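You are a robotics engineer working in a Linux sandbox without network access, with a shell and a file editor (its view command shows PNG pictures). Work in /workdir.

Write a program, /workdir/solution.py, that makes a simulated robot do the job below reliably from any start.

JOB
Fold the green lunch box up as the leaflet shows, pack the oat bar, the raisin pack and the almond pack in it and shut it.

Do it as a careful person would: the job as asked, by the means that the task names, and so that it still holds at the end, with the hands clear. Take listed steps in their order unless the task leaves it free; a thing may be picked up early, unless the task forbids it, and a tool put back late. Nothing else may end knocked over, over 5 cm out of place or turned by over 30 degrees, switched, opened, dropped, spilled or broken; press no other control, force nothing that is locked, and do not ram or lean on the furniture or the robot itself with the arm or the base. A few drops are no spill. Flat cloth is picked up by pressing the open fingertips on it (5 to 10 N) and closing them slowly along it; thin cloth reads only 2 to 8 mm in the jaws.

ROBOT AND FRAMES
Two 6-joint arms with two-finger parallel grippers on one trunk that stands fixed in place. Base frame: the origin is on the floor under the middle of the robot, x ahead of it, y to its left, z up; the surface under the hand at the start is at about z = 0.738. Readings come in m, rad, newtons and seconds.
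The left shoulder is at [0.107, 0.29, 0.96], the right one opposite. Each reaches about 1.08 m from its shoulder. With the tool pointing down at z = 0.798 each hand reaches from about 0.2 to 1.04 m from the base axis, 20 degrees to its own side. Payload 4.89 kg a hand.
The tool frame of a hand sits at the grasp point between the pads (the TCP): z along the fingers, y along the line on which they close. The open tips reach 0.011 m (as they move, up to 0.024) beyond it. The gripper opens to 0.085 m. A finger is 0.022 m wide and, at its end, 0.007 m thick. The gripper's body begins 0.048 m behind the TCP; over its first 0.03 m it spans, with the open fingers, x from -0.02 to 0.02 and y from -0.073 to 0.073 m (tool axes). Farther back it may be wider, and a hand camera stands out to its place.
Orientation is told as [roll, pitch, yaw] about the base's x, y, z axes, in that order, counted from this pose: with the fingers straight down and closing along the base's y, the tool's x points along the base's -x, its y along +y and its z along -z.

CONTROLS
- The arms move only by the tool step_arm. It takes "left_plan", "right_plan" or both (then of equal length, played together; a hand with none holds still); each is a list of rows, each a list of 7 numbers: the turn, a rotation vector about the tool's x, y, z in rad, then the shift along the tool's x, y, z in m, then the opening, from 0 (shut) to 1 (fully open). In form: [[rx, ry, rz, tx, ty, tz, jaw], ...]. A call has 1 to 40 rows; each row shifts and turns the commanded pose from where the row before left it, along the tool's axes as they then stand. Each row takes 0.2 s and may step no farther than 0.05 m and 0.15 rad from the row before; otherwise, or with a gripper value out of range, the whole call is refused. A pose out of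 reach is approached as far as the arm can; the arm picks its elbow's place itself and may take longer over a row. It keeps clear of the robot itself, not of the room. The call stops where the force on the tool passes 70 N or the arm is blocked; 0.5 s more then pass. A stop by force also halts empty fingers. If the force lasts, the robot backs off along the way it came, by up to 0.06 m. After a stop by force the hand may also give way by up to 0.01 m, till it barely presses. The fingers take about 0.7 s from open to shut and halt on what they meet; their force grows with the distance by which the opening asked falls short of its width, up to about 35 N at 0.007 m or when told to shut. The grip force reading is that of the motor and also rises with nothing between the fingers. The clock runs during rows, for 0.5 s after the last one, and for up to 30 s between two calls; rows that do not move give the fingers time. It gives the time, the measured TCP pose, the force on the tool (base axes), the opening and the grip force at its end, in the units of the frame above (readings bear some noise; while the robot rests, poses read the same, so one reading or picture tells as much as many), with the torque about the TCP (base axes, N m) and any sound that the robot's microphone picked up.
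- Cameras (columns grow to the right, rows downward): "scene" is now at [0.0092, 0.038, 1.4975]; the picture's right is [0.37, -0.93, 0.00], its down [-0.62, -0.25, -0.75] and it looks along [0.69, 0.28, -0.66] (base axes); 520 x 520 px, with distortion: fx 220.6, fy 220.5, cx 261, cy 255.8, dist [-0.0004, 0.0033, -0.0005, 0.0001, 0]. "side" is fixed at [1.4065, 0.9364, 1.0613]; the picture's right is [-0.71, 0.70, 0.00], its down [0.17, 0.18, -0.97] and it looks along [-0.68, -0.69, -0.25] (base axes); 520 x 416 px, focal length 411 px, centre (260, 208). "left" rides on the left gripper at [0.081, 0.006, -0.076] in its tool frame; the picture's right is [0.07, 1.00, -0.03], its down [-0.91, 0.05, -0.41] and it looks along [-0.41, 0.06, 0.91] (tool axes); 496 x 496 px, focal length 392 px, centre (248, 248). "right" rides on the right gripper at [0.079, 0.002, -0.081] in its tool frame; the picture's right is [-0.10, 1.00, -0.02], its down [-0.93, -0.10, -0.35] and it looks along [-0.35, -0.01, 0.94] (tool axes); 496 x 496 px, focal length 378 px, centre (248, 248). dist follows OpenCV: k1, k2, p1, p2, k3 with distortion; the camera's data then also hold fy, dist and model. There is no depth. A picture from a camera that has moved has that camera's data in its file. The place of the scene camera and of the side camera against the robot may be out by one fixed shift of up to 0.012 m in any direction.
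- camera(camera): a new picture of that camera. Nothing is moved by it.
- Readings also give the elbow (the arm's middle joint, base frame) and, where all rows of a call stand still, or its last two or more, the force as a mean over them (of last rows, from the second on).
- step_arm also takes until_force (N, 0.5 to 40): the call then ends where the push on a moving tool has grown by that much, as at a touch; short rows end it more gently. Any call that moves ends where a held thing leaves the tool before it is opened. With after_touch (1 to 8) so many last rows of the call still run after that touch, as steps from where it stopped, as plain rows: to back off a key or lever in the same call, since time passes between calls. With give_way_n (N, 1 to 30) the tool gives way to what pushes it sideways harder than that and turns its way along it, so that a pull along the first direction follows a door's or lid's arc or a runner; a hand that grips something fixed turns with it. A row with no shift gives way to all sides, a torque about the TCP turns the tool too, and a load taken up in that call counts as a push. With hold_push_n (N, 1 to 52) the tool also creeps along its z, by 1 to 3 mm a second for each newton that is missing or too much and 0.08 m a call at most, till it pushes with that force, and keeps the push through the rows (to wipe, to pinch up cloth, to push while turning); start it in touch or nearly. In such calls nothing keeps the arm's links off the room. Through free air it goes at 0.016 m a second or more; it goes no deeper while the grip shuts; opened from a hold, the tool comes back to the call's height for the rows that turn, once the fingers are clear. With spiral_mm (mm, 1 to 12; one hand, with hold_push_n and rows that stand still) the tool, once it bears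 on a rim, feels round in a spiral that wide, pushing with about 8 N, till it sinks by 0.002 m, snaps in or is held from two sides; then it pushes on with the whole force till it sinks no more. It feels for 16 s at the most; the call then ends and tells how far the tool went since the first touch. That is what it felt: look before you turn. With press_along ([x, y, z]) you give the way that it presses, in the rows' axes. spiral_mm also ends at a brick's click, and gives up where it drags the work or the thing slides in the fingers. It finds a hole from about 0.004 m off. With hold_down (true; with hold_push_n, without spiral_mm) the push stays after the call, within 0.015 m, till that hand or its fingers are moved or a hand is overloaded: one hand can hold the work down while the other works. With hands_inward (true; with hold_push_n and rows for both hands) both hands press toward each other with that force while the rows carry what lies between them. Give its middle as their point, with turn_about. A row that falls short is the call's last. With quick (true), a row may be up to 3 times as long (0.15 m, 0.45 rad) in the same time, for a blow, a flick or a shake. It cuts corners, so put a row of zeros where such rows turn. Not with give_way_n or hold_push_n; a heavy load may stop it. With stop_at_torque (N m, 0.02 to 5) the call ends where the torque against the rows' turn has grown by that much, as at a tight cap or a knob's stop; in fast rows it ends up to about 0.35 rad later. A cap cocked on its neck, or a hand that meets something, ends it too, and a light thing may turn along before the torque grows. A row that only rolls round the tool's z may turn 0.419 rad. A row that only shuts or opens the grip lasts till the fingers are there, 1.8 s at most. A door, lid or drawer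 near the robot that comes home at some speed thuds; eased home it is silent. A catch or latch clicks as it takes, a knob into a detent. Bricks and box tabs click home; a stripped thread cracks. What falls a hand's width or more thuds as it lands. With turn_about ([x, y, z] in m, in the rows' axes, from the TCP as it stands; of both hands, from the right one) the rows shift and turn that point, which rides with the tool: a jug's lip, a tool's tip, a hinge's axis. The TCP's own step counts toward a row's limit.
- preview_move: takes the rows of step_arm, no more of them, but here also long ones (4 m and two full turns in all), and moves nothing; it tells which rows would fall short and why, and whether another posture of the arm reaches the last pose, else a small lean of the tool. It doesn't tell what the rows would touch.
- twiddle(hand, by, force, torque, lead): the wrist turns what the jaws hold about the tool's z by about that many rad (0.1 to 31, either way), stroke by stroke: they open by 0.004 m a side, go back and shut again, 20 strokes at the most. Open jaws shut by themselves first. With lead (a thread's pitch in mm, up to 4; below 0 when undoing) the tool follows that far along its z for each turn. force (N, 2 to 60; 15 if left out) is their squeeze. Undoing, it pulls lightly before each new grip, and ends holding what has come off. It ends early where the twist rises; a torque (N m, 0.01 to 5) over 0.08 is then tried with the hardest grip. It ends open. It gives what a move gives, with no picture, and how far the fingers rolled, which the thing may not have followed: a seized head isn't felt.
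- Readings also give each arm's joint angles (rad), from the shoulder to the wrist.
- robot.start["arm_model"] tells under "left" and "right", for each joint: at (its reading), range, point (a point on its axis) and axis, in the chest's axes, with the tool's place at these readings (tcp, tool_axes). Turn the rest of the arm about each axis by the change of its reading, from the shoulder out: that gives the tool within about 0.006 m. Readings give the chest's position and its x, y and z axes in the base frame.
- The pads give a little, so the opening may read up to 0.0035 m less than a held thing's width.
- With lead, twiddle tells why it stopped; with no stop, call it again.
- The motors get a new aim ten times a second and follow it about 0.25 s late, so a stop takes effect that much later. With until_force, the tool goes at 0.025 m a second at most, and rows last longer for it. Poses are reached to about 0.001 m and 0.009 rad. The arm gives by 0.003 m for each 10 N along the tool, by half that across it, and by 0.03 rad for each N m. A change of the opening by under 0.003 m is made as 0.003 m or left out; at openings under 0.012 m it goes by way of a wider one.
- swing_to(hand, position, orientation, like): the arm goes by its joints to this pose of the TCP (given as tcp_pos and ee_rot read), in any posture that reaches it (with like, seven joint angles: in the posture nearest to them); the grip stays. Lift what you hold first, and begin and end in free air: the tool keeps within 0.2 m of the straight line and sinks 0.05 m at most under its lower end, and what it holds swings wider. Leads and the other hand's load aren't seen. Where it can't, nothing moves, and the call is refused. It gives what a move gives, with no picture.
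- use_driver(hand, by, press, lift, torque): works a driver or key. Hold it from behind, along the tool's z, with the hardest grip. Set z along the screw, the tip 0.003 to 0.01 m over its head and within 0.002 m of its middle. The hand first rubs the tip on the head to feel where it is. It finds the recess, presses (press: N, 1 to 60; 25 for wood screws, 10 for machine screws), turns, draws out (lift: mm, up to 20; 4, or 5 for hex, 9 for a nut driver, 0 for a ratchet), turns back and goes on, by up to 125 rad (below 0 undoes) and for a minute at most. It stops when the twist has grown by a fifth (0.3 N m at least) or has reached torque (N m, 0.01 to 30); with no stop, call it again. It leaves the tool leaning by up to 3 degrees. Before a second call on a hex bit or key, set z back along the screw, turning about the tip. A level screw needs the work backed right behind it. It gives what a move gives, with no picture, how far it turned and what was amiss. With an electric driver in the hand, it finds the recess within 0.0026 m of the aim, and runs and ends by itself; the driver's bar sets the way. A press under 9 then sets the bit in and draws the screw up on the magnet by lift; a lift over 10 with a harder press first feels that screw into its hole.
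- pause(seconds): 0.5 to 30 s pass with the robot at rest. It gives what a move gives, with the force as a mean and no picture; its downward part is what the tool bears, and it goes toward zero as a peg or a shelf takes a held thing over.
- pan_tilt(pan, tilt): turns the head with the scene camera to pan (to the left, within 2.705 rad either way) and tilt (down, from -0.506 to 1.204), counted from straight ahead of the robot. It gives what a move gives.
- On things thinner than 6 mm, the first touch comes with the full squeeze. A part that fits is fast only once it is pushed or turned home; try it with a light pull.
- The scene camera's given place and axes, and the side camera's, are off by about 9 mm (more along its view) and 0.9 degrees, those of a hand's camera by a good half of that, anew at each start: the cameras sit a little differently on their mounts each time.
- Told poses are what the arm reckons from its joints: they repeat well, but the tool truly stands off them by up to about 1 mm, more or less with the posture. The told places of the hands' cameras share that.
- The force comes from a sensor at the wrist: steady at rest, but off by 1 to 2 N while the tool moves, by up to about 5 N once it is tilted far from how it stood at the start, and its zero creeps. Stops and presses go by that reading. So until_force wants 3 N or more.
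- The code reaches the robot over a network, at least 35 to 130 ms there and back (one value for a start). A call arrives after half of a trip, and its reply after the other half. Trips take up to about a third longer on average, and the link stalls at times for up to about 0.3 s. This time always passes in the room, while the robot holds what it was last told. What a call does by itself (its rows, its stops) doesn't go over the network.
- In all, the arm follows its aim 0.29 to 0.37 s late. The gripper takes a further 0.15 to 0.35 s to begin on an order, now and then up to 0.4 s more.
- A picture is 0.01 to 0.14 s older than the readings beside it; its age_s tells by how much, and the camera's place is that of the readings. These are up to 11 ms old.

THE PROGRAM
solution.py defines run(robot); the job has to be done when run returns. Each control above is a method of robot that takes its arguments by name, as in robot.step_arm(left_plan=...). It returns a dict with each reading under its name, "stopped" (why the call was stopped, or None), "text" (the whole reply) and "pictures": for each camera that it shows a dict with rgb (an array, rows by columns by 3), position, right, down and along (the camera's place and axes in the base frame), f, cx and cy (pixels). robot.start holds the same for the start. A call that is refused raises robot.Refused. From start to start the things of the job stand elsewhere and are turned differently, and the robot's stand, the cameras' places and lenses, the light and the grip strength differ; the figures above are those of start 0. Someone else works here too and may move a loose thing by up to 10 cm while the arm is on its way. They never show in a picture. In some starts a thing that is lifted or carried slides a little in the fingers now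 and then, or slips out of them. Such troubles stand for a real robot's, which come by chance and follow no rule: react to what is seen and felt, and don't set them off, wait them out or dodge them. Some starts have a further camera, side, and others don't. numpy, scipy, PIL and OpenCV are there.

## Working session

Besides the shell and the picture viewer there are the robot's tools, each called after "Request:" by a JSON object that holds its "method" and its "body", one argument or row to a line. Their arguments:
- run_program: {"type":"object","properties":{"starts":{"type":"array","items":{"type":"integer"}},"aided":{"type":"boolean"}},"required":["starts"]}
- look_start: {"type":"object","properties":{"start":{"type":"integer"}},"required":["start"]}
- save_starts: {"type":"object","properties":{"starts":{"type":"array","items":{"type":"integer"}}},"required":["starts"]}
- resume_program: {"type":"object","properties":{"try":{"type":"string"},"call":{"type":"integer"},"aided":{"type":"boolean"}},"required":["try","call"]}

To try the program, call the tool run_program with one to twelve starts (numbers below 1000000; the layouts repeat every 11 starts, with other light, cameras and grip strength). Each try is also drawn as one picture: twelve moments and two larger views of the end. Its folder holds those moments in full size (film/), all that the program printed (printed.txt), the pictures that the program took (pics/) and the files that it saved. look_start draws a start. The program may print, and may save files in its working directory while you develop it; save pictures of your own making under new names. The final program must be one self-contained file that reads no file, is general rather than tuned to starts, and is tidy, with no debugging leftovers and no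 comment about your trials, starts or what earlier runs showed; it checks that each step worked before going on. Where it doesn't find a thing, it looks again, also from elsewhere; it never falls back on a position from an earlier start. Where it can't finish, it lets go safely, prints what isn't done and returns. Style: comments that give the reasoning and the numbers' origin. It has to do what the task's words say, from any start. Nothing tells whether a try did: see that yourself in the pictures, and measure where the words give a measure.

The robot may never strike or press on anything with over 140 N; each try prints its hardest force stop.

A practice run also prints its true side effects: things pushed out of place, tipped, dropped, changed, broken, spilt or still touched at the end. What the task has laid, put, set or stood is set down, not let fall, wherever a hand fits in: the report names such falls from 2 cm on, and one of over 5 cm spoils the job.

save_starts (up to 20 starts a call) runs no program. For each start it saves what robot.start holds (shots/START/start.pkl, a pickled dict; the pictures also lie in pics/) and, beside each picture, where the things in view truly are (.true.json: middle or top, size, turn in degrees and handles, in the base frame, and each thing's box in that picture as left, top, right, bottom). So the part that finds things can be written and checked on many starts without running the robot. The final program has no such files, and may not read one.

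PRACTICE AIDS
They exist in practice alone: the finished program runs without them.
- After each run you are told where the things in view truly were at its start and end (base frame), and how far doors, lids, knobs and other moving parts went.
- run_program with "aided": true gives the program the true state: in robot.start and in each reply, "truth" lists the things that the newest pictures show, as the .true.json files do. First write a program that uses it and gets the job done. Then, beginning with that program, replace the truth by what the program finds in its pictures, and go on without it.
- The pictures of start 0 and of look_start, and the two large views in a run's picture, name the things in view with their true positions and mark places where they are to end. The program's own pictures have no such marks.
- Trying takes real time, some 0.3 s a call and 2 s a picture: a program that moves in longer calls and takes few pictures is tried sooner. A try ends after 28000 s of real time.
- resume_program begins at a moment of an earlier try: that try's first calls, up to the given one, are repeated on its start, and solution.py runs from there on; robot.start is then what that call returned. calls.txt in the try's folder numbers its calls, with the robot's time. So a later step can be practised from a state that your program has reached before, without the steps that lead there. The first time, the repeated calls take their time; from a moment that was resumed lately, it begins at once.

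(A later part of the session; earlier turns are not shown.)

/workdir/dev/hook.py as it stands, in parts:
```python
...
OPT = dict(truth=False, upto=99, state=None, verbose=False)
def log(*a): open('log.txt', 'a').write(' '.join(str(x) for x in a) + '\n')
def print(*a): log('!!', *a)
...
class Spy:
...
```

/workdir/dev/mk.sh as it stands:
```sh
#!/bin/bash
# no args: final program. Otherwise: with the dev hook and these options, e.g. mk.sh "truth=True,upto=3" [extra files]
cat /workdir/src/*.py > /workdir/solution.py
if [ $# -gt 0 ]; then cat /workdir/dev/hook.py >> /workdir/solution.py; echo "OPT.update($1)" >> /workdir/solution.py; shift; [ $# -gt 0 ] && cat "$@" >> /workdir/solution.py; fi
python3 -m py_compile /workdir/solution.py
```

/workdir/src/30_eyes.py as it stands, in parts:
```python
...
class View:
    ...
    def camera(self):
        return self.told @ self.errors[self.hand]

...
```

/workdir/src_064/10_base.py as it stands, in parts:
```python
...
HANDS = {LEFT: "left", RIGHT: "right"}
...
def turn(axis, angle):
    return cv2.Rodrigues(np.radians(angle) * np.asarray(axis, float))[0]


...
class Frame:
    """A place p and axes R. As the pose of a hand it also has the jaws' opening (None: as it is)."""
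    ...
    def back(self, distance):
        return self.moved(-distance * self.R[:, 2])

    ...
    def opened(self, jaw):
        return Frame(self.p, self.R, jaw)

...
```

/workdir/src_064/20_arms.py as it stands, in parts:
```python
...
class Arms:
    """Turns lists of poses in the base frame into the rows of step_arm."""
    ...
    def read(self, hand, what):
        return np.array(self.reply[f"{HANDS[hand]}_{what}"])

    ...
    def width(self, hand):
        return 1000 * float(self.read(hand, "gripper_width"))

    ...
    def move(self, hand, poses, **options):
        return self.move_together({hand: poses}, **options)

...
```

```bash
cd /workdir && ls /tmp/*.py | head -50; for r in 056 057 058 059 060 061 062; do echo == $r; ls runs/${r}_*/; head -c 2500 runs/${r}_*/log.txt; done
```

```text
/tmp/c.py
/tmp/dry2.py
/tmp/e.py
/tmp/g.py
/tmp/g2.py
/tmp/m.py
/tmp/r.py
/tmp/t.py
/tmp/t1.py
/tmp/t2.py
/tmp/t3.py
/tmp/t4.py
/tmp/t5.py
/tmp/w.py
/tmp/x.py
== 056
calls.txt
film
film.png
log.txt
printed.txt
solution.py
36.7:37.3/0 33.0:33.1/0 33.1/0 33.1/0 33.1/0 [0.1 0.7 0.6] 150.2
36.0:36.3/0 32.3:32.4/0 32.4/0 32.4/0 32.4/0 [0.3 0.7 0.8] 155.9
35.3:35.2/0 31.6:32.0/2 32.0/2 32.0/2 32.0/2 [0.1 0.7 0.8] 161.6
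34.6:34.7/0 30.9:32.0/4 32.0/3 32.0/3 32.0/3 [0.3 0.7 0.9] 167.4
33.9:34.7/0 30.2:31.5/6 31.5/6 31.5/6 31.5/6 [0.1 0.6 1.3] 173.7
33.2:34.5/0 29.5:31.5/7 31.5/7 31.5/7 31.5/7 [-0.1  0.7  1.7] 179.7
32.5:31.5/7 28.8:31.5/10 31.5/10 31.5/10 31.5/10 [-0.3  0.5  0.7] 185.4
31.8:31.5/10 28.1:31.5/11 31.5/11 31.5/11 31.5/11 [-0.1  0.3  0.7] 191.2
31.1:31.5/11 27.4:31.3/14 31.3/15 31.3/14 31.3/14 [0.  0.5 0.6] 196.9
30.4:32.0/4 26.7:30.8/18 30.8/18 30.8/17 30.8/18 [-0.5  0.8  1.2] 203.7
29.7:31.5/5 26.0:30.4/17 30.4/16 30.4/16 30.4/16 [-1.2  0.6  3.5] 210.5
29.0:30.8/7 25.3:30.4/19 30.4/20 30.4/19 30.4/19 [-0.9  1.   4.7] 216.6
== 057
calls.txt
film
film.png
log.txt
printed.txt
solution.py
0.0412 0.1
   >> 4 ['heard: crack']
36.8:37.3/0(1.7s) 33.8:34.5/0(1.3s) 30.8:28.3/24(1.4s) 27.8:37.5/0(2.0s) 40.8:40.7/0(1.3s)
37.1:37.5/0(1.3s) 34.1:34.7/0(1.3s) 31.1:31.5/0(1.3s) 28.1:28.3/0(1.3s) 41.1:41.6/0(1.7s)
37.4:37.5/0(1.9s) 34.4:34.5/0(1.3s) 31.4:31.5/0(1.3s) 28.4:28.3/0(1.3s) 41.4:41.6/0(1.7s)
37.7:37.5/0(1.4s) 34.7:34.5/0(1.3s) 31.7:31.5/0(1.3s) 28.7:28.3/0(1.3s) 41.7:41.6/0(1.7s)
38.0:38.4/0(1.3s) 35.0:35.7/0(1.3s) 32.0:31.5/0(1.3s) 29.0:28.3/0(1.3s) 42.0:42.3/0(1.7s)
38.3:38.4/0(1.5s) 35.3:35.7/0(1.3s) 32.3:32.4/0(1.3s) 29.3:29.7/0(1.3s) 42.3:42.3/0(1.7s)
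36.5:36.3/0(1.5s) 33.5:33.6/0(1.3s) 30.5:30.4/0(1.3s) 27.5:28.1/1(1.3s) 40.5:40.7/0(1.7s)
36.2:36.8/0(1.5s) 33.2:33.6/0(1.3s) 30.2:30.8/0(1.3s) 27.2:27.6/0(1.3s) 40.2:40.7/0(1.7s)
35.9:35.7/0(1.7s) 32.9:32.9/0(1.3s) 29.9:29.7/0(1.3s) 26.9:27.6/2(2.0s) 39.9:40.5/0(1.6s)
35.6:35.2/0(1.5s) 32.6:32.4/0(1.4s) 29.6:29.2/0(1.3s) 26.6:27.6/3(1.3s) 39.6:39.1/0(1.7s)
36.8:36.3/0(1.3s) 33.8:33.1/0(1.3s) 30.8:30.4/0(1.3s) 27.8:27.6/2(1.3s) 40.8:40.5/0(1.9s)
== 058
calls.txt
film
film.png
log.txt
printed.txt
solution.py
   >> 4 ['heard: crack']
first 36.8:37.3/0(1.7) 33.8:34.5/0(1.3) 30.8:28.3/24(1.4) 27.8:37.5/0(2.0)
A 0
B 0
C 24.6:26.0/6(3.0)
C 24.3:26.0/7(1.7)
C 24.2:26.0/8(2.4)
C 3
== 059
calls.txt
film
film.png
log.txt
pics
printed.txt
solution.py
first 33.8:34.5/0(1.3)[0.1 0.7 0.9] 30.8:28.3/24(1.4)[-0.5  1.3  3.1]
   None None None None [0.582, -0.045, 0.744] 112.0 0
   None None None None [0.582, -0.045, 0.744] 112.0 0
   None None None None [0.582, -0.045, 0.744] 112.0 0
   None None None None [0.582, -0.045, 0.744] 112.0 0
   148.3 0.0313 0.1 [-0.1, 0.5, 0.8] [0.582, -0.045, 0.744] 112.0 0
   149.4 0.0313 0.2 [0.1, 0.4, 0.7] [0.582, -0.045, 0.744] 112.0 0
   150.4 0.0313 0.0 [0.2, 0.4, 0.7] [0.582, -0.045, 0.744] 112.0 0
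   151.5 0.0313 0.1 [0.2, 0.3, 0.7] [0.582, -0.045, 0.744] 112.0 0
A 0
B 32.8:32.9/0(1.3)[ 0.2  1.3 -0.1] 29.2:29.7/2(1.3)[0.2 1.6 0. ]
   None None None None [0.581, -0.046, 0.744] 112.0 0
   None None None None [0.581, -0.046, 0.744] 112.0 0
   None None None None [0.581, -0.046, 0.744] 112.0 0
   None None None None [0.581, -0.046, 0.744] 112.0 0
   520.0 0.0297 1.5 [0.0, 1.4, -0.5] [0.581, -0.046, 0.744] 112.0 0
   521.1 0.0297 1.1 [0.0, 1.0, -0.3] [0.581, -0.046, 0.744] 112.0 0
   522.1 0.0297 1.5 [0.0, 1.3, -0.2] [0.581, -0.046, 0.744] 112.0 0
   523.2 0.0297 1.2 [0.0, 1.3, 0.0] [0.581, -0.046, 0.744] 112.0 0
B 1
C 0
== 060
calls.txt
film
film.png
log.txt
printed.txt
solution.py
A 42.6:2,2,2,1/42.8 42.4:0,1,0,1/43.2 42.3:2,3,2,3/42.8 42.1:1,1,0,1/43.2 42.0:3,3,3,3/42.8 41.8:4,4,3,4/42.8 41.7:4,4,4,4/42.8 41.5:4,4,4,4/42.8 41.4:4,4,4,4/42.8 41.2:3,4,4,3/42.8 41.1:5,5,5,5/42.8 40.9:4,5,5,5/42.8 40.8:7,7,7,7/42.8 40.6:8,8,7,8/42.8 40.5:7,8,8,8/42.8 40.3:8,8,7,8/42.8 40.2:8,10,9,9/42.8 40.0:9,9,9,10/42.8 39.9:9,9,9,9/42.8 39.8:9,10,10,10/42.3
C 42.6:0,0,0,0/43.2 42.4:2,3,2,2/42.8 42.3:1,1,1,1/42.8 42.1:3,2,3,2/42.8 42.0:3,4,3,4/42.8 41.8:4,4,3,4/42.8 41.7:3,4,4,4/42.8 41.5:4,4,4,4/42.8 41.4:4,4,4,4/42.8 41.2:4,4,4,4/42.8 41.1:5,5,5,5/42.8 40.9:5,5,5,5/42.8 40.8:7,7,7,7/42.8 40.6:8,8,8,7/42.8 40.5:7,8,8,8/42.8 40.3:8,7,8,8/42.8 40.2:8,8,7,8/42.8 40.0:8,8,8,8/42.8 39.9:10,10,11,10/42.3 39.8:11,11,11,11/42.3
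M 42.6:0,1,0,0/43.2 42.4:0,0,0,0/43.2 42.3:2,2,2,3/42.8 42.1:1,1,1,1/42.8 42.0:2,3,3,2/42.8 41.8:4,3,4,3/42.8 41.7:4,3,4,4/42.8 41.5:4,4,3,3/42.8 41.4:4,4,4,4/42.8 41.2:4,4,4,4/42.8 41.1:5,5,5,5/42.8 40.9:5,5,5,5/42.8 40.8:7,7,7,7/42.8 40.6:7,7,7,8/42.8 40.5:8,8,8,7/42.8 40.3:8,8,8,7/42.8 40.2:8,7,8,8/42.8 40.0:8,8,8,8/42.8 39.9:11,10,11,11/42.3 39.8:11,11,11,10/42.3
== 061
calls.txt
film
film.png
log.txt
pics
printed.txt
solution.py
n 32 L [-289.5 -118.8   18.3] [-2.8  0.2 35. ] R [ 304.3 -301.8  726.8]
L [-289.5 -118.8   18.3] [-3.3  0.6 35. ] R [ 32.9 -24.9  49.4] [-0.3  0.7  0.8] fw=0 56,20
L [-289.5 -118.8   18.3] [-3.2  0.4 35.4] R [ 32.3 -12.5  44.1] [0.  1.  1.2] fw=0 56,20
L [-289.5 -118.8   18.3] [-3.4  0.2 35.3] R [33.  -7.8 40.5] [-0.6  0.6  1.6] fw=0 56,20
L [-289.5 -118.8   18.3] [-3.   0.6 35.1] R [32.6 -4.9 37.6] [-0.3  1.2  0.9] fw=0 56,20
L [-289.5 -118.8   18.3] [-3.2  0.3 35.5] R [32.9 -3.2 35.1] [-0.7  1.2  1. ] fw=0 56,20
L [-289.5 -118.8   18.3] [-2.2  0.9 34.4] R [33.1 -1.8 32.8] [-0.4  1.1  1.2] fw=0 56,20
L [-289.5 -118.8   18.3] [-3.4  0.6 35.5] R [32.4 -0.2 30.3] [-0.5  0.9  0.8] fw=0 56,20
== 062
calls.txt
film
film.png
log.txt
pics
printed.txt
solution.py
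n 32 L [-24.7   9.2   5.3] [-3.8  0.1 34.2] R [ 36.3 -88.1  13.9]
L [-24.7   9.2   5.3] [-3.9 -0.  33.8] [-159.7 -468.5    0. ] R [ 35.3 -79.5  16.1] [ 2.3 -1.9 -1.4] fw=25 1,-1
L [-24.7   9.2   5.3] [-3.8  0.3 33.9] [-213.4 -463.7  -30. ] R [ 34.7 -73.4  28. ] [ 2.  -3.1 -1.5] fw=38 1,-1
L [-24.7   9.2   5.3] [-3.9 -0.2 34.6] [-172.9 -428.2   10. ] R [ 34.8 -58.7  41.8] [-0.6 -3.8 -3.5] fw=59 1,-1
L [-24.7   9.2   5.3] [-3.6  0.2 34.7] [-203.8 -378.7  -10. ] R [ 34.9 -24.7  50.3] [ 2.8 -5.6 -1.5] fw=105 1,-1
L [-24.7   9.2   5.3] [-3.5  0.4 34.3] [-240.  -427.7  -40. ] R [ 35.  -12.5  45.7] [ 2.8 -5.9  0.3] fw=124 1,-1
L [-24.7   9.2   5.3] [-3.3  0.1 34.3] [-199.5 -392.2    0. ] R [34.9 -6.9 41.6] [ 0.8 -5.7  2.4] fw=135 1,-0
L [-24.6   9.2   5.4] [-1.6  1.8 34. ] [-110.6 -482.2   10. ] R [35.  -5.5 40.5] [ 2.3 -7.   5.4] fw=137 1,-0
L [-24.6   9.2   5.3] [-1.   3.5 32.9] [-299.  -565.9 -170. ] R [34.8 -4.8 40.4] [  0.9 -12.9  11.1] fw=138 1,-0
L [-24.5   9.2   5.3] [-1.   3.9 33. ] [-424.8 -636.6 -340. ] R [34.7 -4.8 40.1] [  3.5 -16.3  16.5] fw=138 1,-0
L [-24.7  10.2   5. ] [-4.3  6.  35.5] [-415.8 -641.2 -440. ] R [34.9 -4.9 36.5] [  3.2 -22.   15.8] fw=140 1,1
L [-24.7  10.5   5. ] [-3.3  7.  35.6] [-361.7 -578.9 -380. ] R [34.8 -4.8 34.7] [  3.6 -23.   14.9] fw=140 1,1
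L [-25.   11.2   5.2] [-4.7  8.4 34.8] [-291.1 -704.6 -390. ] R [35.  -3.6 32.7] [  3.4 -21.8  11.9] fw=141 0,3
L [-24.9  11.6   5.2] [-4.4  9.4 35. ] [-263.7 -628.8 -320. ] R [35.2 -3.9 31.4] [  3.7 -22.3  11.2] fw=141 0,3
```

```bash
cd /workdir && cat > /tmp/x.py <<'E'

def run(robot):
    global SPY; SPY = Spy(robot)
    a = Arms(SPY); hand = min(HANDS, key=a.width); g = a.aim[hand]; W = a.width(hand) - 6
    log('W', round(W, 2), HANDS[hand])
    def step(j, n=4):
        out = []
        for i in range(n):
            t = SPY.t; a.move(hand, [g.opened(j)]); out.append('%.1f/%.0f(%.1f)' % (a.width(hand), a.read(hand, 'grasp_force'), SPY.t - t))
        log('%.1f:' % j, *out, a.read(hand, 'force'))
    for j in (W + 2, W - 1, W - 4, W - 7): step(j)
E
dev/mk.sh "truth=False" dev/resume.py /tmp/x.py
```

```text
(no output)
```

Request:
{"method": "resume_program", "body": {
  "try": "064_start147",
  "call": 593
}}

```text
start 147: the program ran to its end; ended at 1604 s after 17 calls; force stops 0; side effects: lb oats broken; lb oats is still touched; picture: runs/066_start147/film.png
truly, at the start (base frame, m): green lunch box middle [0.739, 0.381, 0.739], turned -141.0 degrees; oat bar middle [0.623, 0.13, 0.745], turned -39.0 degrees; green lunch box inside top [0.741, 0.378, 0.74], turned -141.0 degrees; raisin pack middle [1.096, 0.502, 0.746], turned 5.0 degrees; almond pack middle [0.843, 0.581, 0.745], turned 169.0 degrees; green lunch box right inner wall middle [0.6, 0.267, 0.739], turned to -0.0 degrees (shut 90.0, open 0.0); green lunch box right front ear middle [0.602, 0.373, 0.739], turned to 0.0 degrees (shut 90.0, open 0.0); green lunch box right wall top middle [0.623, 0.287, 0.739], turned to -0.0 degrees (shut 90.0, open 0.0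); green lunch box right back ear middle [0.704, 0.249, 0.739], turned to -0.0 degrees (shut 90.0, open 0.0); green lunch box right outer wall middle [0.647, 0.306, 0.739], turned to 0.0 degrees (shut 90.0, open 0.0); green lunch box right lid wing middle [0.765, 0.192, 0.739], turned to 0.0 degrees (shut 90.0, open 0.0); green lunch box front wall middle [0.687, 0.444, 0.739], turned to -0.0 degrees (shut 90.0, open 0.0)
truly, at the end (base frame, m): green lunch box middle [0.532, -0.023, 0.739], turned -77.0 degrees; oat bar middle [0.709, -0.226, 0.745], turned 14.0 degrees; green lunch box inside top [0.536, -0.022, 0.74], turned -77.0 degrees; raisin pack middle [0.54, -0.051, 0.749], turned 14.0 degrees; almond pack middle [0.529, 0.009, 0.748], turned -168.0 degrees; green lunch box right back ear middle [0.582, -0.102, 0.765], turned to 89.5 degrees (shut 90.0, open 0.0); gas cartridge middle [0.879, -0.204, 0.788], turned -83.0 degrees; green lunch box right outer wall middle [0.552, -0.112, 0.766], turned to 89.5 degrees (shut 90.0, open 0.0); green lunch box right wall top middle [0.552, -0.109, 0.794], turned to 89.2 degrees (shut 90.0, open 0.0); green lunch box right lid wing middle [0.596, -0.089, 0.85], turned to 95.3 degrees (shut 90.0, open 0.0); green lunch box right inner wall middle [0.551, -0.105, 0.767], turned to 90.1 degrees (shut 90.0, open 0.0); green lunch box right front ear middle [0.522, -0.116, 0.765], turned to 89.5 degrees (shut 90.0, open 0.0); green lunch box back wall middle [0.586, -0.011, 0.766], turned to 89.3 degrees (shut 90.0, open 0.0); green lunch box lid middle [0.598, -0.009, 0.845], turned to -12.7 degrees (shut 90.0, open 0.0); green lunch box tuck flap middle [0.594, -0.01, 0.913], turned to 55.5 degrees (shut 90.0,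 open 0.0); green lunch box front wall middle [0.48, -0.035, 0.766], turned to 90.1 degrees (shut 90.0, open 0.0)
truly, parts that move: green lunch box right inner wall turns from 90 (shut) to 0 (open) degrees: -0 at the start, -0 to 109.5 on the way, 90.1 at the end; green lunch box right front ear turns from 90 (shut) to 0 (open) degrees: 0 at the start, -8 to 139.2 on the way, 89.5 at the end; green lunch box right wall top turns from 90 (shut) to 0 (open) degrees: -0 at the start, -0 to 98.4 on the way, 89.2 at the end; green lunch box right back ear turns from 90 (shut) to 0 (open) degrees: -0 at the start, -21.3 to 141.2 on the way, 89.5 at the end; green lunch box right outer wall turns from 90 (shut) to 0 (open) degrees: 0 at the start, 0 to 90.4 on the way, 89.5 at the end; green lunch box right lid wing turns from 90 (shut) to 0 (open) degrees: 0 at the start, 0 to 172 on the way, 95.3 at the end; green lunch box front wall turns from 90 (shut) to 0 (open) degrees: -0 at the start, -0 to 138.6 on the way, 90.1 at the end; green lunch box back wall turns from 90 (shut) to 0 (open) degrees: -0 at the start, -0 to 145.3 on the way, 89.3 at the end
```

```bash
cd /workdir && cat runs/065_*/log.txt
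```

```text
cat: 'runs/065_*/log.txt': No such file or directory
```

```bash
cd /workdir; cat runs/066_*/log.txt
```

```text
W 33.9 right
35.9: 36.0/0(1.5) 36.0/0(1.0) 36.0/0(0.8) 36.0/0(0.9) [-0.1 -0.1  0.2]
32.9: 32.7/0(1.6) 32.7/0(0.9) 32.7/0(0.9) 32.7/0(0.9) [-0.3  0.1  0.2]
29.9: 30.4/2(1.6) 30.4/2(0.9) 30.4/2(0.9) 30.4/2(0.9) [0.2 0.2 0.4]
26.9: 29.7/17(1.8) 29.7/17(0.9) 29.7/17(0.9) 29.7/16(0.9) [-0.5  0.5  0.1]
```

Request:
{"method": "save_starts", "body": {
  "starts": [147,102]
}}

```text
shots/147: start.pkl, pics/000_scene.true.json, pics/000_right.true.json, pics/000_left.true.json, pics/000_side.true.json
shots/102: start.pkl, pics/000_scene.true.json, pics/000_right.true.json, pics/000_left.true.json, pics/000_side.true.json
```

```bash
cd /workdir && python3 - <<'E'
import json,glob
for s in (147,102):
    for f in glob.glob(f'shots/{s}/**/*.true.json',recursive=True):
        d=json.load(open(f)); d=d['things'] if isinstance(d,dict) else d
        for x in d:
            if x['name'] in ('oat bar',): print(s,f[-20:],x)
E
```

```text
147 s/000_side.true.json {'name': 'oat bar', 'centre': [0.623, 0.13, 0.745], 'size': [0.095, 0.036, 0.017], 'yaw': -39.0, 'tilt': 0, 'foot_top_z': [0.737, 0.754], 'box': [300, 210, 341, 228]}
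147 /000_scene.true.json {'name': 'oat bar', 'centre': [0.623, 0.13, 0.745], 'size': [0.095, 0.036, 0.017], 'yaw': -39.0, 'tilt': 0, 'foot_top_z': [0.737, 0.754], 'box': [280, 296, 309, 317]}
147 /000_right.true.json {'name': 'oat bar', 'centre': [0.623, 0.13, 0.745], 'size': [0.095, 0.036, 0.017], 'yaw': -39.0, 'tilt': 0, 'foot_top_z': [0.737, 0.754], 'box': [275, 273, 384, 373]}
147 s/000_left.true.json {'name': 'oat bar', 'centre': [0.623, 0.13, 0.745], 'size': [0.095, 0.036, 0.017], 'yaw': -39.0, 'tilt': 0, 'foot_top_z': [0.737, 0.754], 'box': [0, 267, 35, 330]}
102 s/000_side.true.json {'name': 'oat bar', 'centre': [0.578, -0.046, 0.744], 'size': [0.086, 0.032, 0.016], 'yaw': 111.0, 'tilt': 0, 'foot_top_z': [0.735, 0.752], 'box': [85, 269, 132, 285]}
102 /000_scene.true.json {'name': 'oat bar', 'centre': [0.578, -0.046, 0.744], 'size': [0.086, 0.032, 0.016], 'yaw': 111.0, 'tilt': 0, 'foot_top_z': [0.735, 0.752], 'box': [234, 296, 255, 312]}
102 /000_right.true.json {'name': 'oat bar', 'centre': [0.578, -0.046, 0.744], 'size': [0.086, 0.032, 0.016], 'yaw': 111.0, 'tilt': 0, 'foot_top_z': [0.735, 0.752]}
102 s/000_left.true.json {'name': 'oat bar', 'centre': [0.578, -0.046, 0.744], 'size': [0.086, 0.032, 0.016], 'yaw': 111.0, 'tilt': 0, 'foot_top_z': [0.735, 0.752], 'box': [26, 163, 139, 240]}
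```

```bash
cd /workdir && cat > /tmp/x.py <<'E'

def run(robot):
    global SPY; SPY = Spy(robot); log(robot.start['text'][:1500])
    a = Arms(SPY); hand = min(HANDS, key=a.width); g = a.aim[hand]; W = a.width(hand) - 6
    log('W', round(W, 2), HANDS[hand]); SPY.camera(camera=HANDS[hand]); log(SPY.T.get('oat bar'), g.p, g.R)
    g = g.back(60); a.move(hand, [g] * 3)
    def step(j, n=2):
        out = []
        for i in range(n):
            t = SPY.t; a.move(hand, [g.opened(j)]); out.append('%.1f/%.0f(%.1f)' % (a.width(hand), a.read(hand, 'grasp_force'), SPY.t - t))
        log('%.1f:' % j, *out)
    for j in (W + 2, W - 1, W - 4, W - 7): step(j)
E
dev/mk.sh "truth=False" dev/resume.py /tmp/x.py
```

```text
(no output)
```

Request:
{"method": "resume_program", "body": {
  "try": "064_start147",
  "call": 593
}}

```text
start 147: the program ran to its end; ended at 1599 s after 11 calls; force stops 0; side effects: lb oats broken; picture: runs/068_start147/film.png
truly, at the start (base frame, m): green lunch box middle [0.739, 0.381, 0.739], turned -141.0 degrees; oat bar middle [0.623, 0.13, 0.745], turned -39.0 degrees; green lunch box inside top [0.741, 0.378, 0.74], turned -141.0 degrees; raisin pack middle [1.096, 0.502, 0.746], turned 5.0 degrees; almond pack middle [0.843, 0.581, 0.745], turned 169.0 degrees; green lunch box right inner wall middle [0.6, 0.267, 0.739], turned to -0.0 degrees (shut 90.0, open 0.0); green lunch box right front ear middle [0.602, 0.373, 0.739], turned to 0.0 degrees (shut 90.0, open 0.0); green lunch box right wall top middle [0.623, 0.287, 0.739], turned to -0.0 degrees (shut 90.0, open 0.0); green lunch box right back ear middle [0.704, 0.249, 0.739], turned to -0.0 degrees (shut 90.0, open 0.0); green lunch box right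 outer wall middle [0.647, 0.306, 0.739], turned to 0.0 degrees (shut 90.0, open 0.0); green lunch box right lid wing middle [0.765, 0.192, 0.739], turned to 0.0 degrees (shut 90.0, open 0.0); green lunch box front wall middle [0.687, 0.444, 0.739], turned to -0.0 degrees (shut 90.0, open 0.0)
truly, at the end (base frame, m): green lunch box middle [0.532, -0.023, 0.739], turned -77.0 degrees; oat bar middle [0.71, -0.229, 0.745], turned 15.0 degrees; green lunch box inside top [0.536, -0.022, 0.74], turned -77.0 degrees; raisin pack middle [0.54, -0.051, 0.749], turned 14.0 degrees; almond pack middle [0.529, 0.009, 0.748], turned -168.0 degrees; green lunch box right lid wing middle [0.596, -0.089, 0.85], turned to 95.3 degrees (shut 90.0, open 0.0); green lunch box right wall top middle [0.552, -0.109, 0.794], turned to 89.2 degrees (shut 90.0, open 0.0); green lunch box right outer wall middle [0.552, -0.112, 0.766], turned to 89.5 degrees (shut 90.0, open 0.0); green lunch box right inner wall middle [0.551, -0.105, 0.767], turned to 90.1 degrees (shut 90.0, open 0.0); gas cartridge middle [0.879, -0.204, 0.788], turned -83.0 degrees; green lunch box lid middle [0.598, -0.009, 0.845], turned to -12.7 degrees (shut 90.0, open 0.0); green lunch box back wall middle [0.586, -0.011, 0.766], turned to 89.3 degrees (shut 90.0, open 0.0); green lunch box tuck flap middle [0.594, -0.01, 0.913], turned to 55.5 degrees (shut 90.0, open 0.0); green lunch box front wall middle [0.48, -0.035, 0.766], turned to 90.1 degrees (shut 90.0, open 0.0); green lunch box left lid wing middle [0.562, 0.063, 0.85], turned to 94.9 degrees (shut 90.0, open 0.0); green lunch box left wall top middle [0.513, 0.062, 0.794], turned to 91.0 degrees (shut 90.0, open 0.0)
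truly, parts that move: green lunch box right inner wall turns from 90 (shut) to 0 (open) degrees: -0 at the start, -0 to 90.1 on the way, 90.1 at the end; green lunch box right front ear turns from 90 (shut) to 0 (open) degrees: 0 at the start, 0 to 0 on the way, 0 at the end; green lunch box right wall top turns from 90 (shut) to 0 (open) degrees: -0 at the start, -0 to 89.2 on the way, 89.2 at the end; green lunch box right back ear turns from 90 (shut) to 0 (open) degrees: -0 at the start, -0 to -0 on the way, -0 at the end; green lunch box right outer wall turns from 90 (shut) to 0 (open) degrees: 0 at the start, 0 to 89.5 on the way, 89.5 at the end; green lunch box right lid wing turns from 90 (shut) to 0 (open) degrees: 0 at the start, 0 to 95.3 on the way, 95.3 at the end; green lunch box front wall turns from 90 (shut) to 0 (open) degrees: -0 at the start, -0 to 90.1 on the way, 90.1 at the end; green lunch box back wall turns from 90 (shut) to 0 (open) degrees: 89.3 at the start, 89.3 to 89.3 on the way, 89.3 at the end
```

```bash
cd /workdir; cat runs/067_*/log.txt; ls runs/067_*/pics
```

```text
cat: 'runs/067_*/log.txt': No such file or directory
ls: cannot access 'runs/067_*/pics': No such file or directory
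```

```bash
cd /workdir && cat runs/068_*/log.txt; ls runs/068_*/pics; ls runs/064_start147/pics | tail -60 | tr '\n' ' '; sed -n 100,175p runs/064_start147/calls.txt | awk '{printf "%s:%s%s ", $1,$2,substr($4,1,1)}'; echo; sed -n 515,565p runs/064_start147/calls.txt | awk '{printf "%s:%s%s ", $1,$2,substr($4,1,1)}';echo; sed -n 1,60p runs/064_start147/calls.txt | awk '{printf "%s:%s%s ", $1,$2,substr($4,1,1)}'
```

```text
time: 1585.9
left_tcp_pos: [0.4187, 0.3497, 1.1085]
left_ee_rot: [0.0, -0.002, 0.0]
left_force: [-0.6, 0.7, 1.4]
left_mean force: [-0.78, 0.41, 1.41]
left_moment: [-0.08, -0.12, 0.01]
left_gripper_width: 0.0851
left_grasp_force: 0.1
left_joint angles: [-0.182, -0.367, 0.0, 1.953, 1.588, 1.571, -0.183]
left_elbow: [-0.0882, 0.3859, 1.3572]
right_tcp_pos: [0.7, -0.2277, 0.7685]
right_ee_rot: [0.003, -0.229, 0.255]
right_force: [-0.2, 0.1, 0.1]
right_mean force: [-0.19, -0.03, 0.2]
right_moment: [0.01, -0.02, 0.03]
right_gripper_width: 0.0399
right_grasp_force: 0.1
right_joint angles: [0.073, 0.668, 0.0, 1.82, 2.712, 1.527, -0.178]
right_elbow: [0.3221, -0.3941, 1.2931]
right joints allow a turn about the tool's z of: [3.142, -2.793]
chest position: [-0.0003, -0.0001, 0.9599]
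chest axes: [[1.0, 0.0, 0.0], [0.0, 1.0, 0.0], [0.0, 0.0, 1.0]]
head pan, tilt: [0.408, 0.745]
W 33.9 right
None [ 700.  -227.7  768.5] [[-0.9 -0.3  0.2]
 [-0.2  1.   0.1]
 [-0.2  0.  -1. ]]
35.9: 36.0/0(1.5) 36.0/0(0.9)
32.9: 32.7/0(1.7) 32.7/0(0.9)
29.9: 30.0/0(1.5) 30.0/0(0.9)
26.9: 26.7/0(1.6) 26.7/0(0.9)
656_right.json
656_right.png
580_right.json 580_right.png 584_left.json 584_left.png 586_left.json 586_left.png 599_left.json 599_left.png 603_left.json 603_left.png 604_right.json 604_right.png 606_left.json 606_left.png 607_right.json 607_right.png 611_left.json 611_left.png 613_left.json 613_left.png 618_left.json 618_left.png 621_left.json 621_left.png 636_right.json 636_right.png 640_left.json 640_left.png 641_right.json 641_right.png 643_left.json 643_left.png 644_right.json 644_right.png 647_right.json 647_right.png 649_right.json 649_right.png 663_right.json 663_right.png 668_left.json 668_left.png 669_right.json 669_right.png 671_left.json 671_left.png 672_right.json 672_right.png 674_right.json 674_right.png 679_left.json 679_left.png 691_left.json 691_left.png 692_right.json 692_right.png 694_left.json 694_left.png 695_right.json 695_right.png 100:248.4s 101:251.9s 102:252.0c 103:254.5s 104:254.6c 105:259.3s 106:260.8s 107:268.7s 108:269.8s 109:273.3s 110:273.4c 111:275.9s 112:276.0c 113:279.2s 114:282.7s 115:284.2s 116:292.3s 117:293.4s 118:297.1s 119:297.1c 120:299.6s 121:299.7c 122:304.6s 123:308.9s 124:312.2s 125:312.3c 126:312.4c 127:314.7s 128:314.7c 129:314.8c 130:316.7s 131:316.8c 132:316.9c 133:319.6s 134:319.6c 135:319.7c 136:327.6s 137:333.5s 138:335.0s 139:342.9s 140:344.0s 141:347.5s 142:347.6c 143:350.1s 144:350.2c 145:354.9s 146:359.2s 147:359.3c 148:362.6s 149:362.7c 150:367.4s 151:370.7s 152:370.8c 153:375.2s 154:378.9s 155:381.6s 156:381.7c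 157:381.7c 158:384.4s 159:384.5c 160:384.6c 161:390.4s 162:390.5c 163:393.1s 164:394.4s 165:396.4s 166:397.7s 167:397.8c 168:401.8s 169:403.7s 170:406.2s 171:411.5s 172:415.1s 173:416.4s 174:417.9s 175:422.6s 
515:1367.7s 516:1372.2s 517:1374.7s 518:1379.5s 519:1382.2s 520:1382.2c 521:1382.3c 522:1385.2s 523:1385.3c 524:1385.3c 525:1392.1s 526:1396.6s 527:1396.7c 528:1401.0s 529:1401.1c 530:1402.6s 531:1406.5s 532:1408.0s 533:1411.5s 534:1415.4s 535:1419.3s 536:1428.0s 537:1435.2s 538:1439.1s 539:1441.4s 540:1443.0s 541:1447.2s 542:1447.3c 543:1451.5s 544:1455.8s 545:1458.6s 546:1458.6c 547:1458.7c 548:1461.4s 549:1461.5c 550:1461.6c 551:1468.3s 552:1472.8s 553:1472.9c 554:1478.8s 555:1478.8c 556:1482.1s 557:1484.4s 558:1488.7s 559:1494.4s 560:1494.5c 561:1496.9s 562:1500.8s 563:1500.9c 564:1502.3s 565:1506.0s 
1:1.1p 2:1.1c 3:1.2c 4:5.3s 5:9.1s 6:9.1c 7:11.4s 8:11.5c 9:13.8s 10:13.9c 11:16.2s 12:16.3c 13:18.8s 14:18.9c 15:21.2s 16:21.3c 17:23.6s 18:23.7c 19:27.2s 20:30.3s 21:30.4c 22:32.7s 23:32.8c 24:35.1s 25:35.2c 26:37.5s 27:37.6c 28:40.1s 29:40.2c 30:42.5s 31:42.6c 32:44.9s 33:44.9c 34:49.5s 35:54.2s 36:58.3s 37:62.0s 38:62.1c 39:64.7s 40:64.7c 41:83.3s 42:83.4c 43:84.8s 44:88.8s 45:90.2s 46:93.8s 47:97.3s 48:100.8s 49:104.3s 50:107.8s 51:111.7s 52:111.8c 53:115.9s 54:121.2s 55:121.2c 56:122.6s 57:126.5s 58:128.1s 59:132.0s 60:135.5s 
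```

```bash
cd /workdir; cat > /tmp/x.py <<'E'

def run(robot):
    global SPY; SPY = Spy(robot); OPT['verbose'] = True
    a = Arms(SPY); hand = min(HANDS, key=a.width); g = a.aim[hand]; W = a.width(hand) - 6
    log('W', round(W, 2), HANDS[hand], g.p, SPY.T.get('oat bar'))
    def step(j, n=4):
        out = []
        for i in range(n):
            t = SPY.t; a.move(hand, [g.opened(j)]); out.append('%.1f/%.0f(%.1f)' % (a.width(hand), a.read(hand, 'grasp_force'), SPY.t - t))
        log('%.1f:' % j, *out, a.read(hand, 'force'))
    for j in (W + 2, W - 1, W - 4, W - 7, W - 10): step(j)
E
dev/mk.sh "truth=False" dev/resume.py /tmp/x.py
```

```text
(no output)
```

Request:
{"method": "resume_program", "body": {
  "try": "064_start147",
  "call": 58
}}

```text
start 147: the program ran to its end; ended at 152 s after 23 calls; force stops 0; side effects: lb oats broken; lb oats is still touched; picture: runs/069_start147/film.png
truly, at the start (base frame, m): green lunch box middle [0.739, 0.381, 0.739], turned -141.0 degrees; oat bar middle [0.623, 0.13, 0.745], turned -39.0 degrees; green lunch box inside top [0.741, 0.378, 0.74], turned -141.0 degrees; raisin pack middle [1.096, 0.502, 0.746], turned 5.0 degrees; almond pack middle [0.843, 0.581, 0.745], turned 169.0 degrees; green lunch box right inner wall middle [0.6, 0.267, 0.739], turned to -0.0 degrees (shut 90.0, open 0.0); green lunch box right front ear middle [0.602, 0.373, 0.739], turned to 0.0 degrees (shut 90.0, open 0.0); green lunch box right wall top middle [0.623, 0.287, 0.739], turned to -0.0 degrees (shut 90.0, open 0.0); green lunch box right back ear middle [0.704, 0.249, 0.739], turned to -0.0 degrees (shut 90.0, open 0.0); green lunch box right outer wall middle [0.647, 0.306, 0.739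], turned to 0.0 degrees (shut 90.0, open 0.0); green lunch box right lid wing middle [0.765, 0.192, 0.739], turned to 0.0 degrees (shut 90.0, open 0.0); green lunch box front wall middle [0.687, 0.444, 0.739], turned to -0.0 degrees (shut 90.0, open 0.0)
truly, at the end (base frame, m): green lunch box middle [0.739, 0.381, 0.739], turned -141.0 degrees; oat bar middle [0.624, 0.133, 0.745], turned -39.0 degrees; green lunch box inside top [0.741, 0.378, 0.74], turned -141.0 degrees; raisin pack middle [1.096, 0.502, 0.746], turned 5.0 degrees; almond pack middle [0.919, 0.595, 0.745], turned 170.0 degrees; green lunch box right back ear middle [0.704, 0.249, 0.739], turned to 0.0 degrees (shut 90.0, open 0.0); green lunch box right inner wall middle [0.6, 0.267, 0.739], turned to -0.0 degrees (shut 90.0, open 0.0); green lunch box right lid wing middle [0.765, 0.192, 0.739], turned to -0.0 degrees (shut 90.0, open 0.0); green lunch box right wall top middle [0.623, 0.287, 0.739], turned to -0.0 degrees (shut 90.0, open 0.0); green lunch box right outer wall middle [0.647, 0.306, 0.739], turned to 0.0 degrees (shut 90.0, open 0.0); green lunch box lid middle [0.841, 0.256, 0.739], turned to -0.0 degrees (shut 90.0, open 0.0); green lunch box right front ear middle [0.602, 0.373, 0.739], turned to 0.0 degrees (shut 90.0, open 0.0); green lunch box back wall middle [0.79, 0.318, 0.739], turned to 0.0 degrees (shut 90.0, open 0.0); green lunch box tuck flap middle [0.889, 0.197, 0.739], turned to -0.0 degrees (shut 90.0, open 0.0); green lunch box front wall middle [0.687, 0.444, 0.739], turned to 0.0 degrees (shut 90.0, open 0.0); green lunch box left lid wing middle [0.919, 0.318, 0.739], turned to 0.0 degrees (shut 90.0, open 0.0)
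truly, parts that move: green lunch box right inner wall turns from 90 (shut) to 0 (open) degrees: -0 at the start, -0 to -0 on the way, -0 at the end; green lunch box right front ear turns from 90 (shut) to 0 (open) degrees: 0 at the start, 0 to 0 on the way, 0 at the end; green lunch box right wall top turns from 90 (shut) to 0 (open) degrees: -0 at the start, -0 to -0 on the way, -0 at the end; green lunch box right back ear turns from 90 (shut) to 0 (open) degrees: -0 at the start, -0 to -0 on the way, 0 at the end; green lunch box right outer wall turns from 90 (shut) to 0 (open) degrees: 0 at the start, 0 to 0 on the way, 0 at the end; green lunch box right lid wing turns from 90 (shut) to 0 (open) degrees: 0 at the start, 0 to 0 on the way, -0 at the end; green lunch box front wall turns from 90 (shut) to 0 (open) degrees: -0 at the start, -0 to -0 on the way, 0 at the end; green lunch box back wall turns from 90 (shut) to 0 (open) degrees: -0 at the start, -0 to -0 on the way, 0 at the end
```

```bash
cd /workdir; cat $(ls -d runs/* | tail -1)/log.txt
```

```text
W 37.9 right [631.  127.3 769. ] None
39.9: 39.9/0(1.3) 39.9/0(0.9) 39.9/0(0.9) 39.9/0(1.0) [ 0.7 -0.3  1.7]
36.9: 37.3/0(1.5) 37.3/0(0.9) 37.3/0(0.9) 37.3/0(0.9) [ 0.4 -0.3  1.4]
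   >> 10 ['heard: crack']
   >> 11 ['stopped in row 1 (right hand): the held thing left the tool; the commanded pose is now the measured one']
33.9: 31.4/28(1.6) 34.0/0(1.6) 34.0/0(0.9) 34.0/0(0.9) [ 0.5 -0.3  1.4]
   >> 16 ['stopped in row 1 (right hand): the held thing left the tool; the commanded pose is now the measured one']
30.9: 33.7/0(1.5) 31.4/0(1.5) 31.4/0(0.9) 31.4/0(0.9) [ 0.4 -0.2  2. ]
27.9: 29.7/9(1.6) 29.7/9(0.9) 29.7/10(1.2) 29.7/9(0.9) [-0.1 -0.2  1.8]
```

```bash
cd /workdir && cat > /tmp/x.py <<'E'

def run(robot):
    global SPY; SPY = Spy(robot)
    a = Arms(SPY); hand = min(HANDS, key=a.width); g = a.aim[hand]
    def step(j, n=2):
        out = []
        for i in range(n):
            t = SPY.t; a.move(hand, [g.opened(j)]); out.append('%.1f/%.0f(%.1f)' % (a.width(hand), a.read(hand, 'grasp_force'), SPY.t - t))
        return ' '.join(['%.1f:' % j, *out])
    for d in (3.2, 2.8, 2.4, 2.0, 1.6, 1.2, 0.8, 0.4, 3.6, 4):
        log(step(44, 1), step(36 - d))
E
dev/mk.sh "truth=False" dev/resume.py /tmp/x.py
```

```text
(no output)
```

Request:
{"method": "resume_program", "body": {
  "try": "064_start147",
  "call": 58
}}

```text
start 147: the program ran to its end; ended at 165 s after 31 calls; force stops 0; side effects: lb oats is still touched; picture: runs/070_start147/film.png
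truly, at the start (base frame, m): green lunch box middle [0.739, 0.381, 0.739], turned -141.0 degrees; oat bar middle [0.623, 0.13, 0.745], turned -39.0 degrees; green lunch box inside top [0.741, 0.378, 0.74], turned -141.0 degrees; raisin pack middle [1.096, 0.502, 0.746], turned 5.0 degrees; almond pack middle [0.843, 0.581, 0.745], turned 169.0 degrees; green lunch box right inner wall middle [0.6, 0.267, 0.739], turned to -0.0 degrees (shut 90.0, open 0.0); green lunch box right front ear middle [0.602, 0.373, 0.739], turned to 0.0 degrees (shut 90.0, open 0.0); green lunch box right wall top middle [0.623, 0.287, 0.739], turned to -0.0 degrees (shut 90.0, open 0.0); green lunch box right back ear middle [0.704, 0.249, 0.739], turned to -0.0 degrees (shut 90.0, open 0.0); green lunch box right outer wall middle [0.647, 0.306, 0.739], turned to 0.0 degrees (shut 90.0, open 0.0); green lunch box right lid wing middle [0.765, 0.192, 0.739], turned to 0.0 degrees (shut 90.0, open 0.0); green lunch box front wall middle [0.687, 0.444, 0.739], turned to -0.0 degrees (shut 90.0, open 0.0)
truly, at the end (base frame, m): green lunch box middle [0.739, 0.381, 0.739], turned -141.0 degrees; oat bar middle [0.625, 0.132, 0.745], turned -39.0 degrees; green lunch box inside top [0.741, 0.378, 0.74], turned -141.0 degrees; raisin pack middle [1.096, 0.502, 0.746], turned 5.0 degrees; almond pack middle [0.919, 0.595, 0.745], turned 170.0 degrees; green lunch box right back ear middle [0.704, 0.249, 0.739], turned to 0.0 degrees (shut 90.0, open 0.0); green lunch box right inner wall middle [0.6, 0.267, 0.739], turned to -0.0 degrees (shut 90.0, open 0.0); green lunch box right lid wing middle [0.765, 0.192, 0.739], turned to -0.0 degrees (shut 90.0, open 0.0); green lunch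 box right wall top middle [0.623, 0.287, 0.739], turned to -0.0 degrees (shut 90.0, open 0.0); green lunch box right outer wall middle [0.647, 0.306, 0.739], turned to 0.0 degrees (shut 90.0, open 0.0); green lunch box lid middle [0.841, 0.256, 0.739], turned to -0.0 degrees (shut 90.0, open 0.0); green lunch box right front ear middle [0.602, 0.373, 0.739], turned to 0.0 degrees (shut 90.0, open 0.0); green lunch box back wall middle [0.79, 0.318, 0.739], turned to 0.0 degrees (shut 90.0, open 0.0); green lunch box tuck flap middle [0.889, 0.197, 0.739], turned to -0.0 degrees (shut 90.0, open 0.0); green lunch box front wall middle [0.687, 0.444, 0.739], turned to 0.0 degrees (shut 90.0, open 0.0); green lunch box left lid wing middle [0.919, 0.318, 0.739], turned to 0.0 degrees (shut 90.0, open 0.0)
truly, parts that move: green lunch box right inner wall turns from 90 (shut) to 0 (open) degrees: -0 at the start, -0 to -0 on the way, -0 at the end; green lunch box right front ear turns from 90 (shut) to 0 (open) degrees: 0 at the start, 0 to 0 on the way, 0 at the end; green lunch box right wall top turns from 90 (shut) to 0 (open) degrees: -0 at the start, -0 to -0 on the way, -0 at the end; green lunch box right back ear turns from 90 (shut) to 0 (open) degrees: -0 at the start, -0 to -0 on the way, 0 at the end; green lunch box right outer wall turns from 90 (shut) to 0 (open) degrees: 0 at the start, 0 to 0 on the way, 0 at the end; green lunch box right lid wing turns from 90 (shut) to 0 (open) degrees: 0 at the start, 0 to 0 on the way, -0 at the end; green lunch box front wall turns from 90 (shut) to 0 (open) degrees: -0 at the start, -0 to -0 on the way, 0 at the end; green lunch box lid turns from 90 (shut) to 0 (open) degrees: -0 at the start, -0 to -0 on the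 way, -0 at the end
```

```bash
cd /workdir; cat $(ls -d runs/* | tail -1)/log.txt
```

```text
44.0: 43.9/0(0.9) 32.8: 34.7/9(2.2) 34.7/10(0.9)
44.0: 44.6/0(1.3) 33.2: 34.7/10(1.5) 34.7/10(1.1)
44.0: 44.6/0(1.3) 33.6: 35.3/6(1.4) 35.3/6(0.9)
44.0: 43.6/0(1.3) 34.0: 35.3/5(1.3) 35.3/4(0.9)
44.0: 43.9/0(1.3) 34.4: 35.6/1(1.3) 35.6/2(0.9)
44.0: 44.6/0(1.1) 34.8: 35.3/3(1.2) 35.3/3(1.0)
44.0: 43.9/0(1.3) 35.2: 35.6/1(1.3) 35.6/1(0.9)
44.0: 44.6/0(1.3) 35.6: 35.6/1(1.3) 35.6/0(0.9)
44.0: 44.9/0(1.3) 32.4: 34.7/14(1.6) 34.7/14(0.9)
44.0: 43.9/0(1.3) 32.0: 34.3/16(1.3) 34.3/16(0.9)
```

```bash
cd /workdir; cat > /tmp/x.py <<'E'

def run(robot):
    global SPY; SPY = Spy(robot); OPT['verbose'] = True
    a = Arms(SPY); hand = min(HANDS, key=a.width); g0 = a.aim[hand]; rng = np.random.default_rng(1); out = []
    for i in range(120):
        d = rng.uniform(0, 4); g = g0 @ Frame([0, rng.uniform(-1.5, 1.5), 0], turn(Z, rng.uniform(-2, 2)))
        a.move(hand, [g.opened(rng.uniform(40, 46))] * 4 + [g.opened(36 - d)] * 6)
        out.append((d, a.width(hand), float(a.read(hand, 'grasp_force'))))
        if out[-1][1] < 33.5: log('crushed', i, out[-1]); break
    log(' '.join('%.1f:%.1f/%.0f' % (d, w - 36 + d, f) for d, w, f in sorted(out)[::2]))
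    for d in (0.5, 1, 1.5, 2, 2.5, 3):
      for st in (4, 3.6, 3.3):
        a.move(hand, [g.opened(44)] * 4 + [g.opened(36 - d + st)] * 6); a.move(hand, [g.opened(36 - d)] * 6)
        if a.width(hand) < 33.5 or d > 1.2 and a.read(hand, 'grasp_force') < 1: return log('crushed', d, st)
E
dev/mk.sh "truth=False" dev/resume.py /tmp/x.py
```

```text
(no output)
```

Request:
{"method": "resume_program", "body": {
  "try": "064_start147",
  "call": 58
}}

```text
start 147: the program ran to its end; ended at 187 s after 22 calls; force stops 0; side effects: lb oats broken; the hand isn't clear of lb oats; picture: runs/071_start147/film.png
truly, at the start (base frame, m): green lunch box middle [0.739, 0.381, 0.739], turned -141.0 degrees; oat bar middle [0.623, 0.13, 0.745], turned -39.0 degrees; green lunch box inside top [0.741, 0.378, 0.74], turned -141.0 degrees; raisin pack middle [1.096, 0.502, 0.746], turned 5.0 degrees; almond pack middle [0.843, 0.581, 0.745], turned 169.0 degrees; green lunch box right inner wall middle [0.6, 0.267, 0.739], turned to -0.0 degrees (shut 90.0, open 0.0); green lunch box right front ear middle [0.602, 0.373, 0.739], turned to 0.0 degrees (shut 90.0, open 0.0); green lunch box right wall top middle [0.623, 0.287, 0.739], turned to -0.0 degrees (shut 90.0, open 0.0); green lunch box right back ear middle [0.704, 0.249, 0.739], turned to -0.0 degrees (shut 90.0, open 0.0); green lunch box right outer wall middle [0.647, 0.306, 0.739], turned to 0.0 degrees (shut 90.0, open 0.0); green lunch box right lid wing middle [0.765, 0.192, 0.739], turned to 0.0 degrees (shut 90.0, open 0.0); green lunch box front wall middle [0.687, 0.444, 0.739], turned to -0.0 degrees (shut 90.0, open 0.0)
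truly, at the end (base frame, m): green lunch box middle [0.739, 0.381, 0.739], turned -141.0 degrees; oat bar middle [0.623, 0.133, 0.745], turned -39.0 degrees; green lunch box inside top [0.741, 0.378, 0.74], turned -141.0 degrees; raisin pack middle [1.096, 0.502, 0.746], turned 5.0 degrees; almond pack middle [0.919, 0.595, 0.745], turned 170.0 degrees; green lunch box right back ear middle [0.704, 0.249, 0.739], turned to 0.0 degrees (shut 90.0, open 0.0); green lunch box right inner wall middle [0.6, 0.267, 0.739], turned to -0.0 degrees (shut 90.0, open 0.0); green lunch box right lid wing middle [0.765, 0.192, 0.739], turned to -0.0 degrees (shut 90.0, open 0.0); green lunch box right wall top middle [0.623, 0.287, 0.739], turned to -0.0 degrees (shut 90.0, open 0.0); green lunch box right outer wall middle [0.647, 0.306, 0.739], turned to 0.0 degrees (shut 90.0, open 0.0); green lunch box lid middle [0.841, 0.256, 0.739], turned to -0.0 degrees (shut 90.0, open 0.0); green lunch box right front ear middle [0.602, 0.373, 0.739], turned to 0.0 degrees (shut 90.0, open 0.0); green lunch box back wall middle [0.79, 0.318, 0.739], turned to 0.0 degrees (shut 90.0, open 0.0); green lunch box tuck flap middle [0.889, 0.197, 0.739], turned to -0.0 degrees (shut 90.0, open 0.0); green lunch box front wall middle [0.687, 0.444, 0.739], turned to 0.0 degrees (shut 90.0, open 0.0); green lunch box left lid wing middle [0.919, 0.318, 0.739], turned to 0.0 degrees (shut 90.0, open 0.0)
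truly, parts that move: green lunch box right inner wall turns from 90 (shut) to 0 (open) degrees: -0 at the start, -0 to -0 on the way, -0 at the end; green lunch box right front ear turns from 90 (shut) to 0 (open) degrees: 0 at the start, 0 to 0 on the way, 0 at the end; green lunch box right wall top turns from 90 (shut) to 0 (open) degrees: -0 at the start, -0 to -0 on the way, -0 at the end; green lunch box right back ear turns from 90 (shut) to 0 (open) degrees: -0 at the start, -0 to -0 on the way, 0 at the end; green lunch box right outer wall turns from 90 (shut) to 0 (open) degrees: 0 at the start, 0 to 0 on the way, 0 at the end; green lunch box right lid wing turns from 90 (shut) to 0 (open) degrees: 0 at the start, 0 to 0 on the way, -0 at the end; green lunch box front wall turns from 90 (shut) to 0 (open) degrees: -0 at the start, -0 to -0 on the way, 0 at the end; green lunch box lid turns from 90 (shut) to 0 (open) degrees: -0 at the start, -0 to -0 on the way, -0 at the end
```

```bash
cd /workdir; cat $(ls -d runs/* | tail -1)/log.txt
```

```text
   >> 2 ['heard: crack', 'stopped in row 10 (right hand): the held thing left the tool; the commanded pose is now the measured one']
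crushed 5 (3.0014586905202103, 33.300000000000004, 0.0)
0.5:-0.2/0 1.3:0.6/0 2.2:0.2/0
crushed 1.5 4
```

```bash
cd /workdir; cat > /tmp/x.py <<'E'

def run(robot):
    global SPY; SPY = Spy(robot); OPT['verbose'] = True
    a = Arms(SPY); hand = min(HANDS, key=a.width); g0 = a.aim[hand]; rng = np.random.default_rng(2)
    def close(g, j, frm):
        a.move(hand, [g.opened(frm)]); t = SPY.t; a.move(hand, [g.opened(j)])
        return '%.1f:%.1f/%.0f(%.1f)' % (j, a.width(hand), a.read(hand, 'grasp_force'), SPY.t - t)
    for i in range(45):
        off = (-1) ** i * 1.5 * (i > 0); g = g0 @ Frame([0, off, 0], turn(Z, rng.uniform(-1.5, 1.5) * (i > 0)))
        a.move(hand, [a.aim[hand].opened(47)] * 2 + [g.opened(47)] * 2); out = []
        if i < 15:
            for j in np.arange(37.2 - rng.uniform(0, 1), 31, -1):
                out.append(close(g, j, j + 5))
                if a.read(hand, 'grasp_force') > 6 or 'crack' in a.reply['text']: break
        else: out.append(close(g, 32.6 if i < 30 else 34, 47))
        log(i, *out)
        if 'crack' in open('log.txt').read(): break
E
dev/mk.sh "truth=False" dev/resume.py /tmp/x.py
```

```text
(no output)
```

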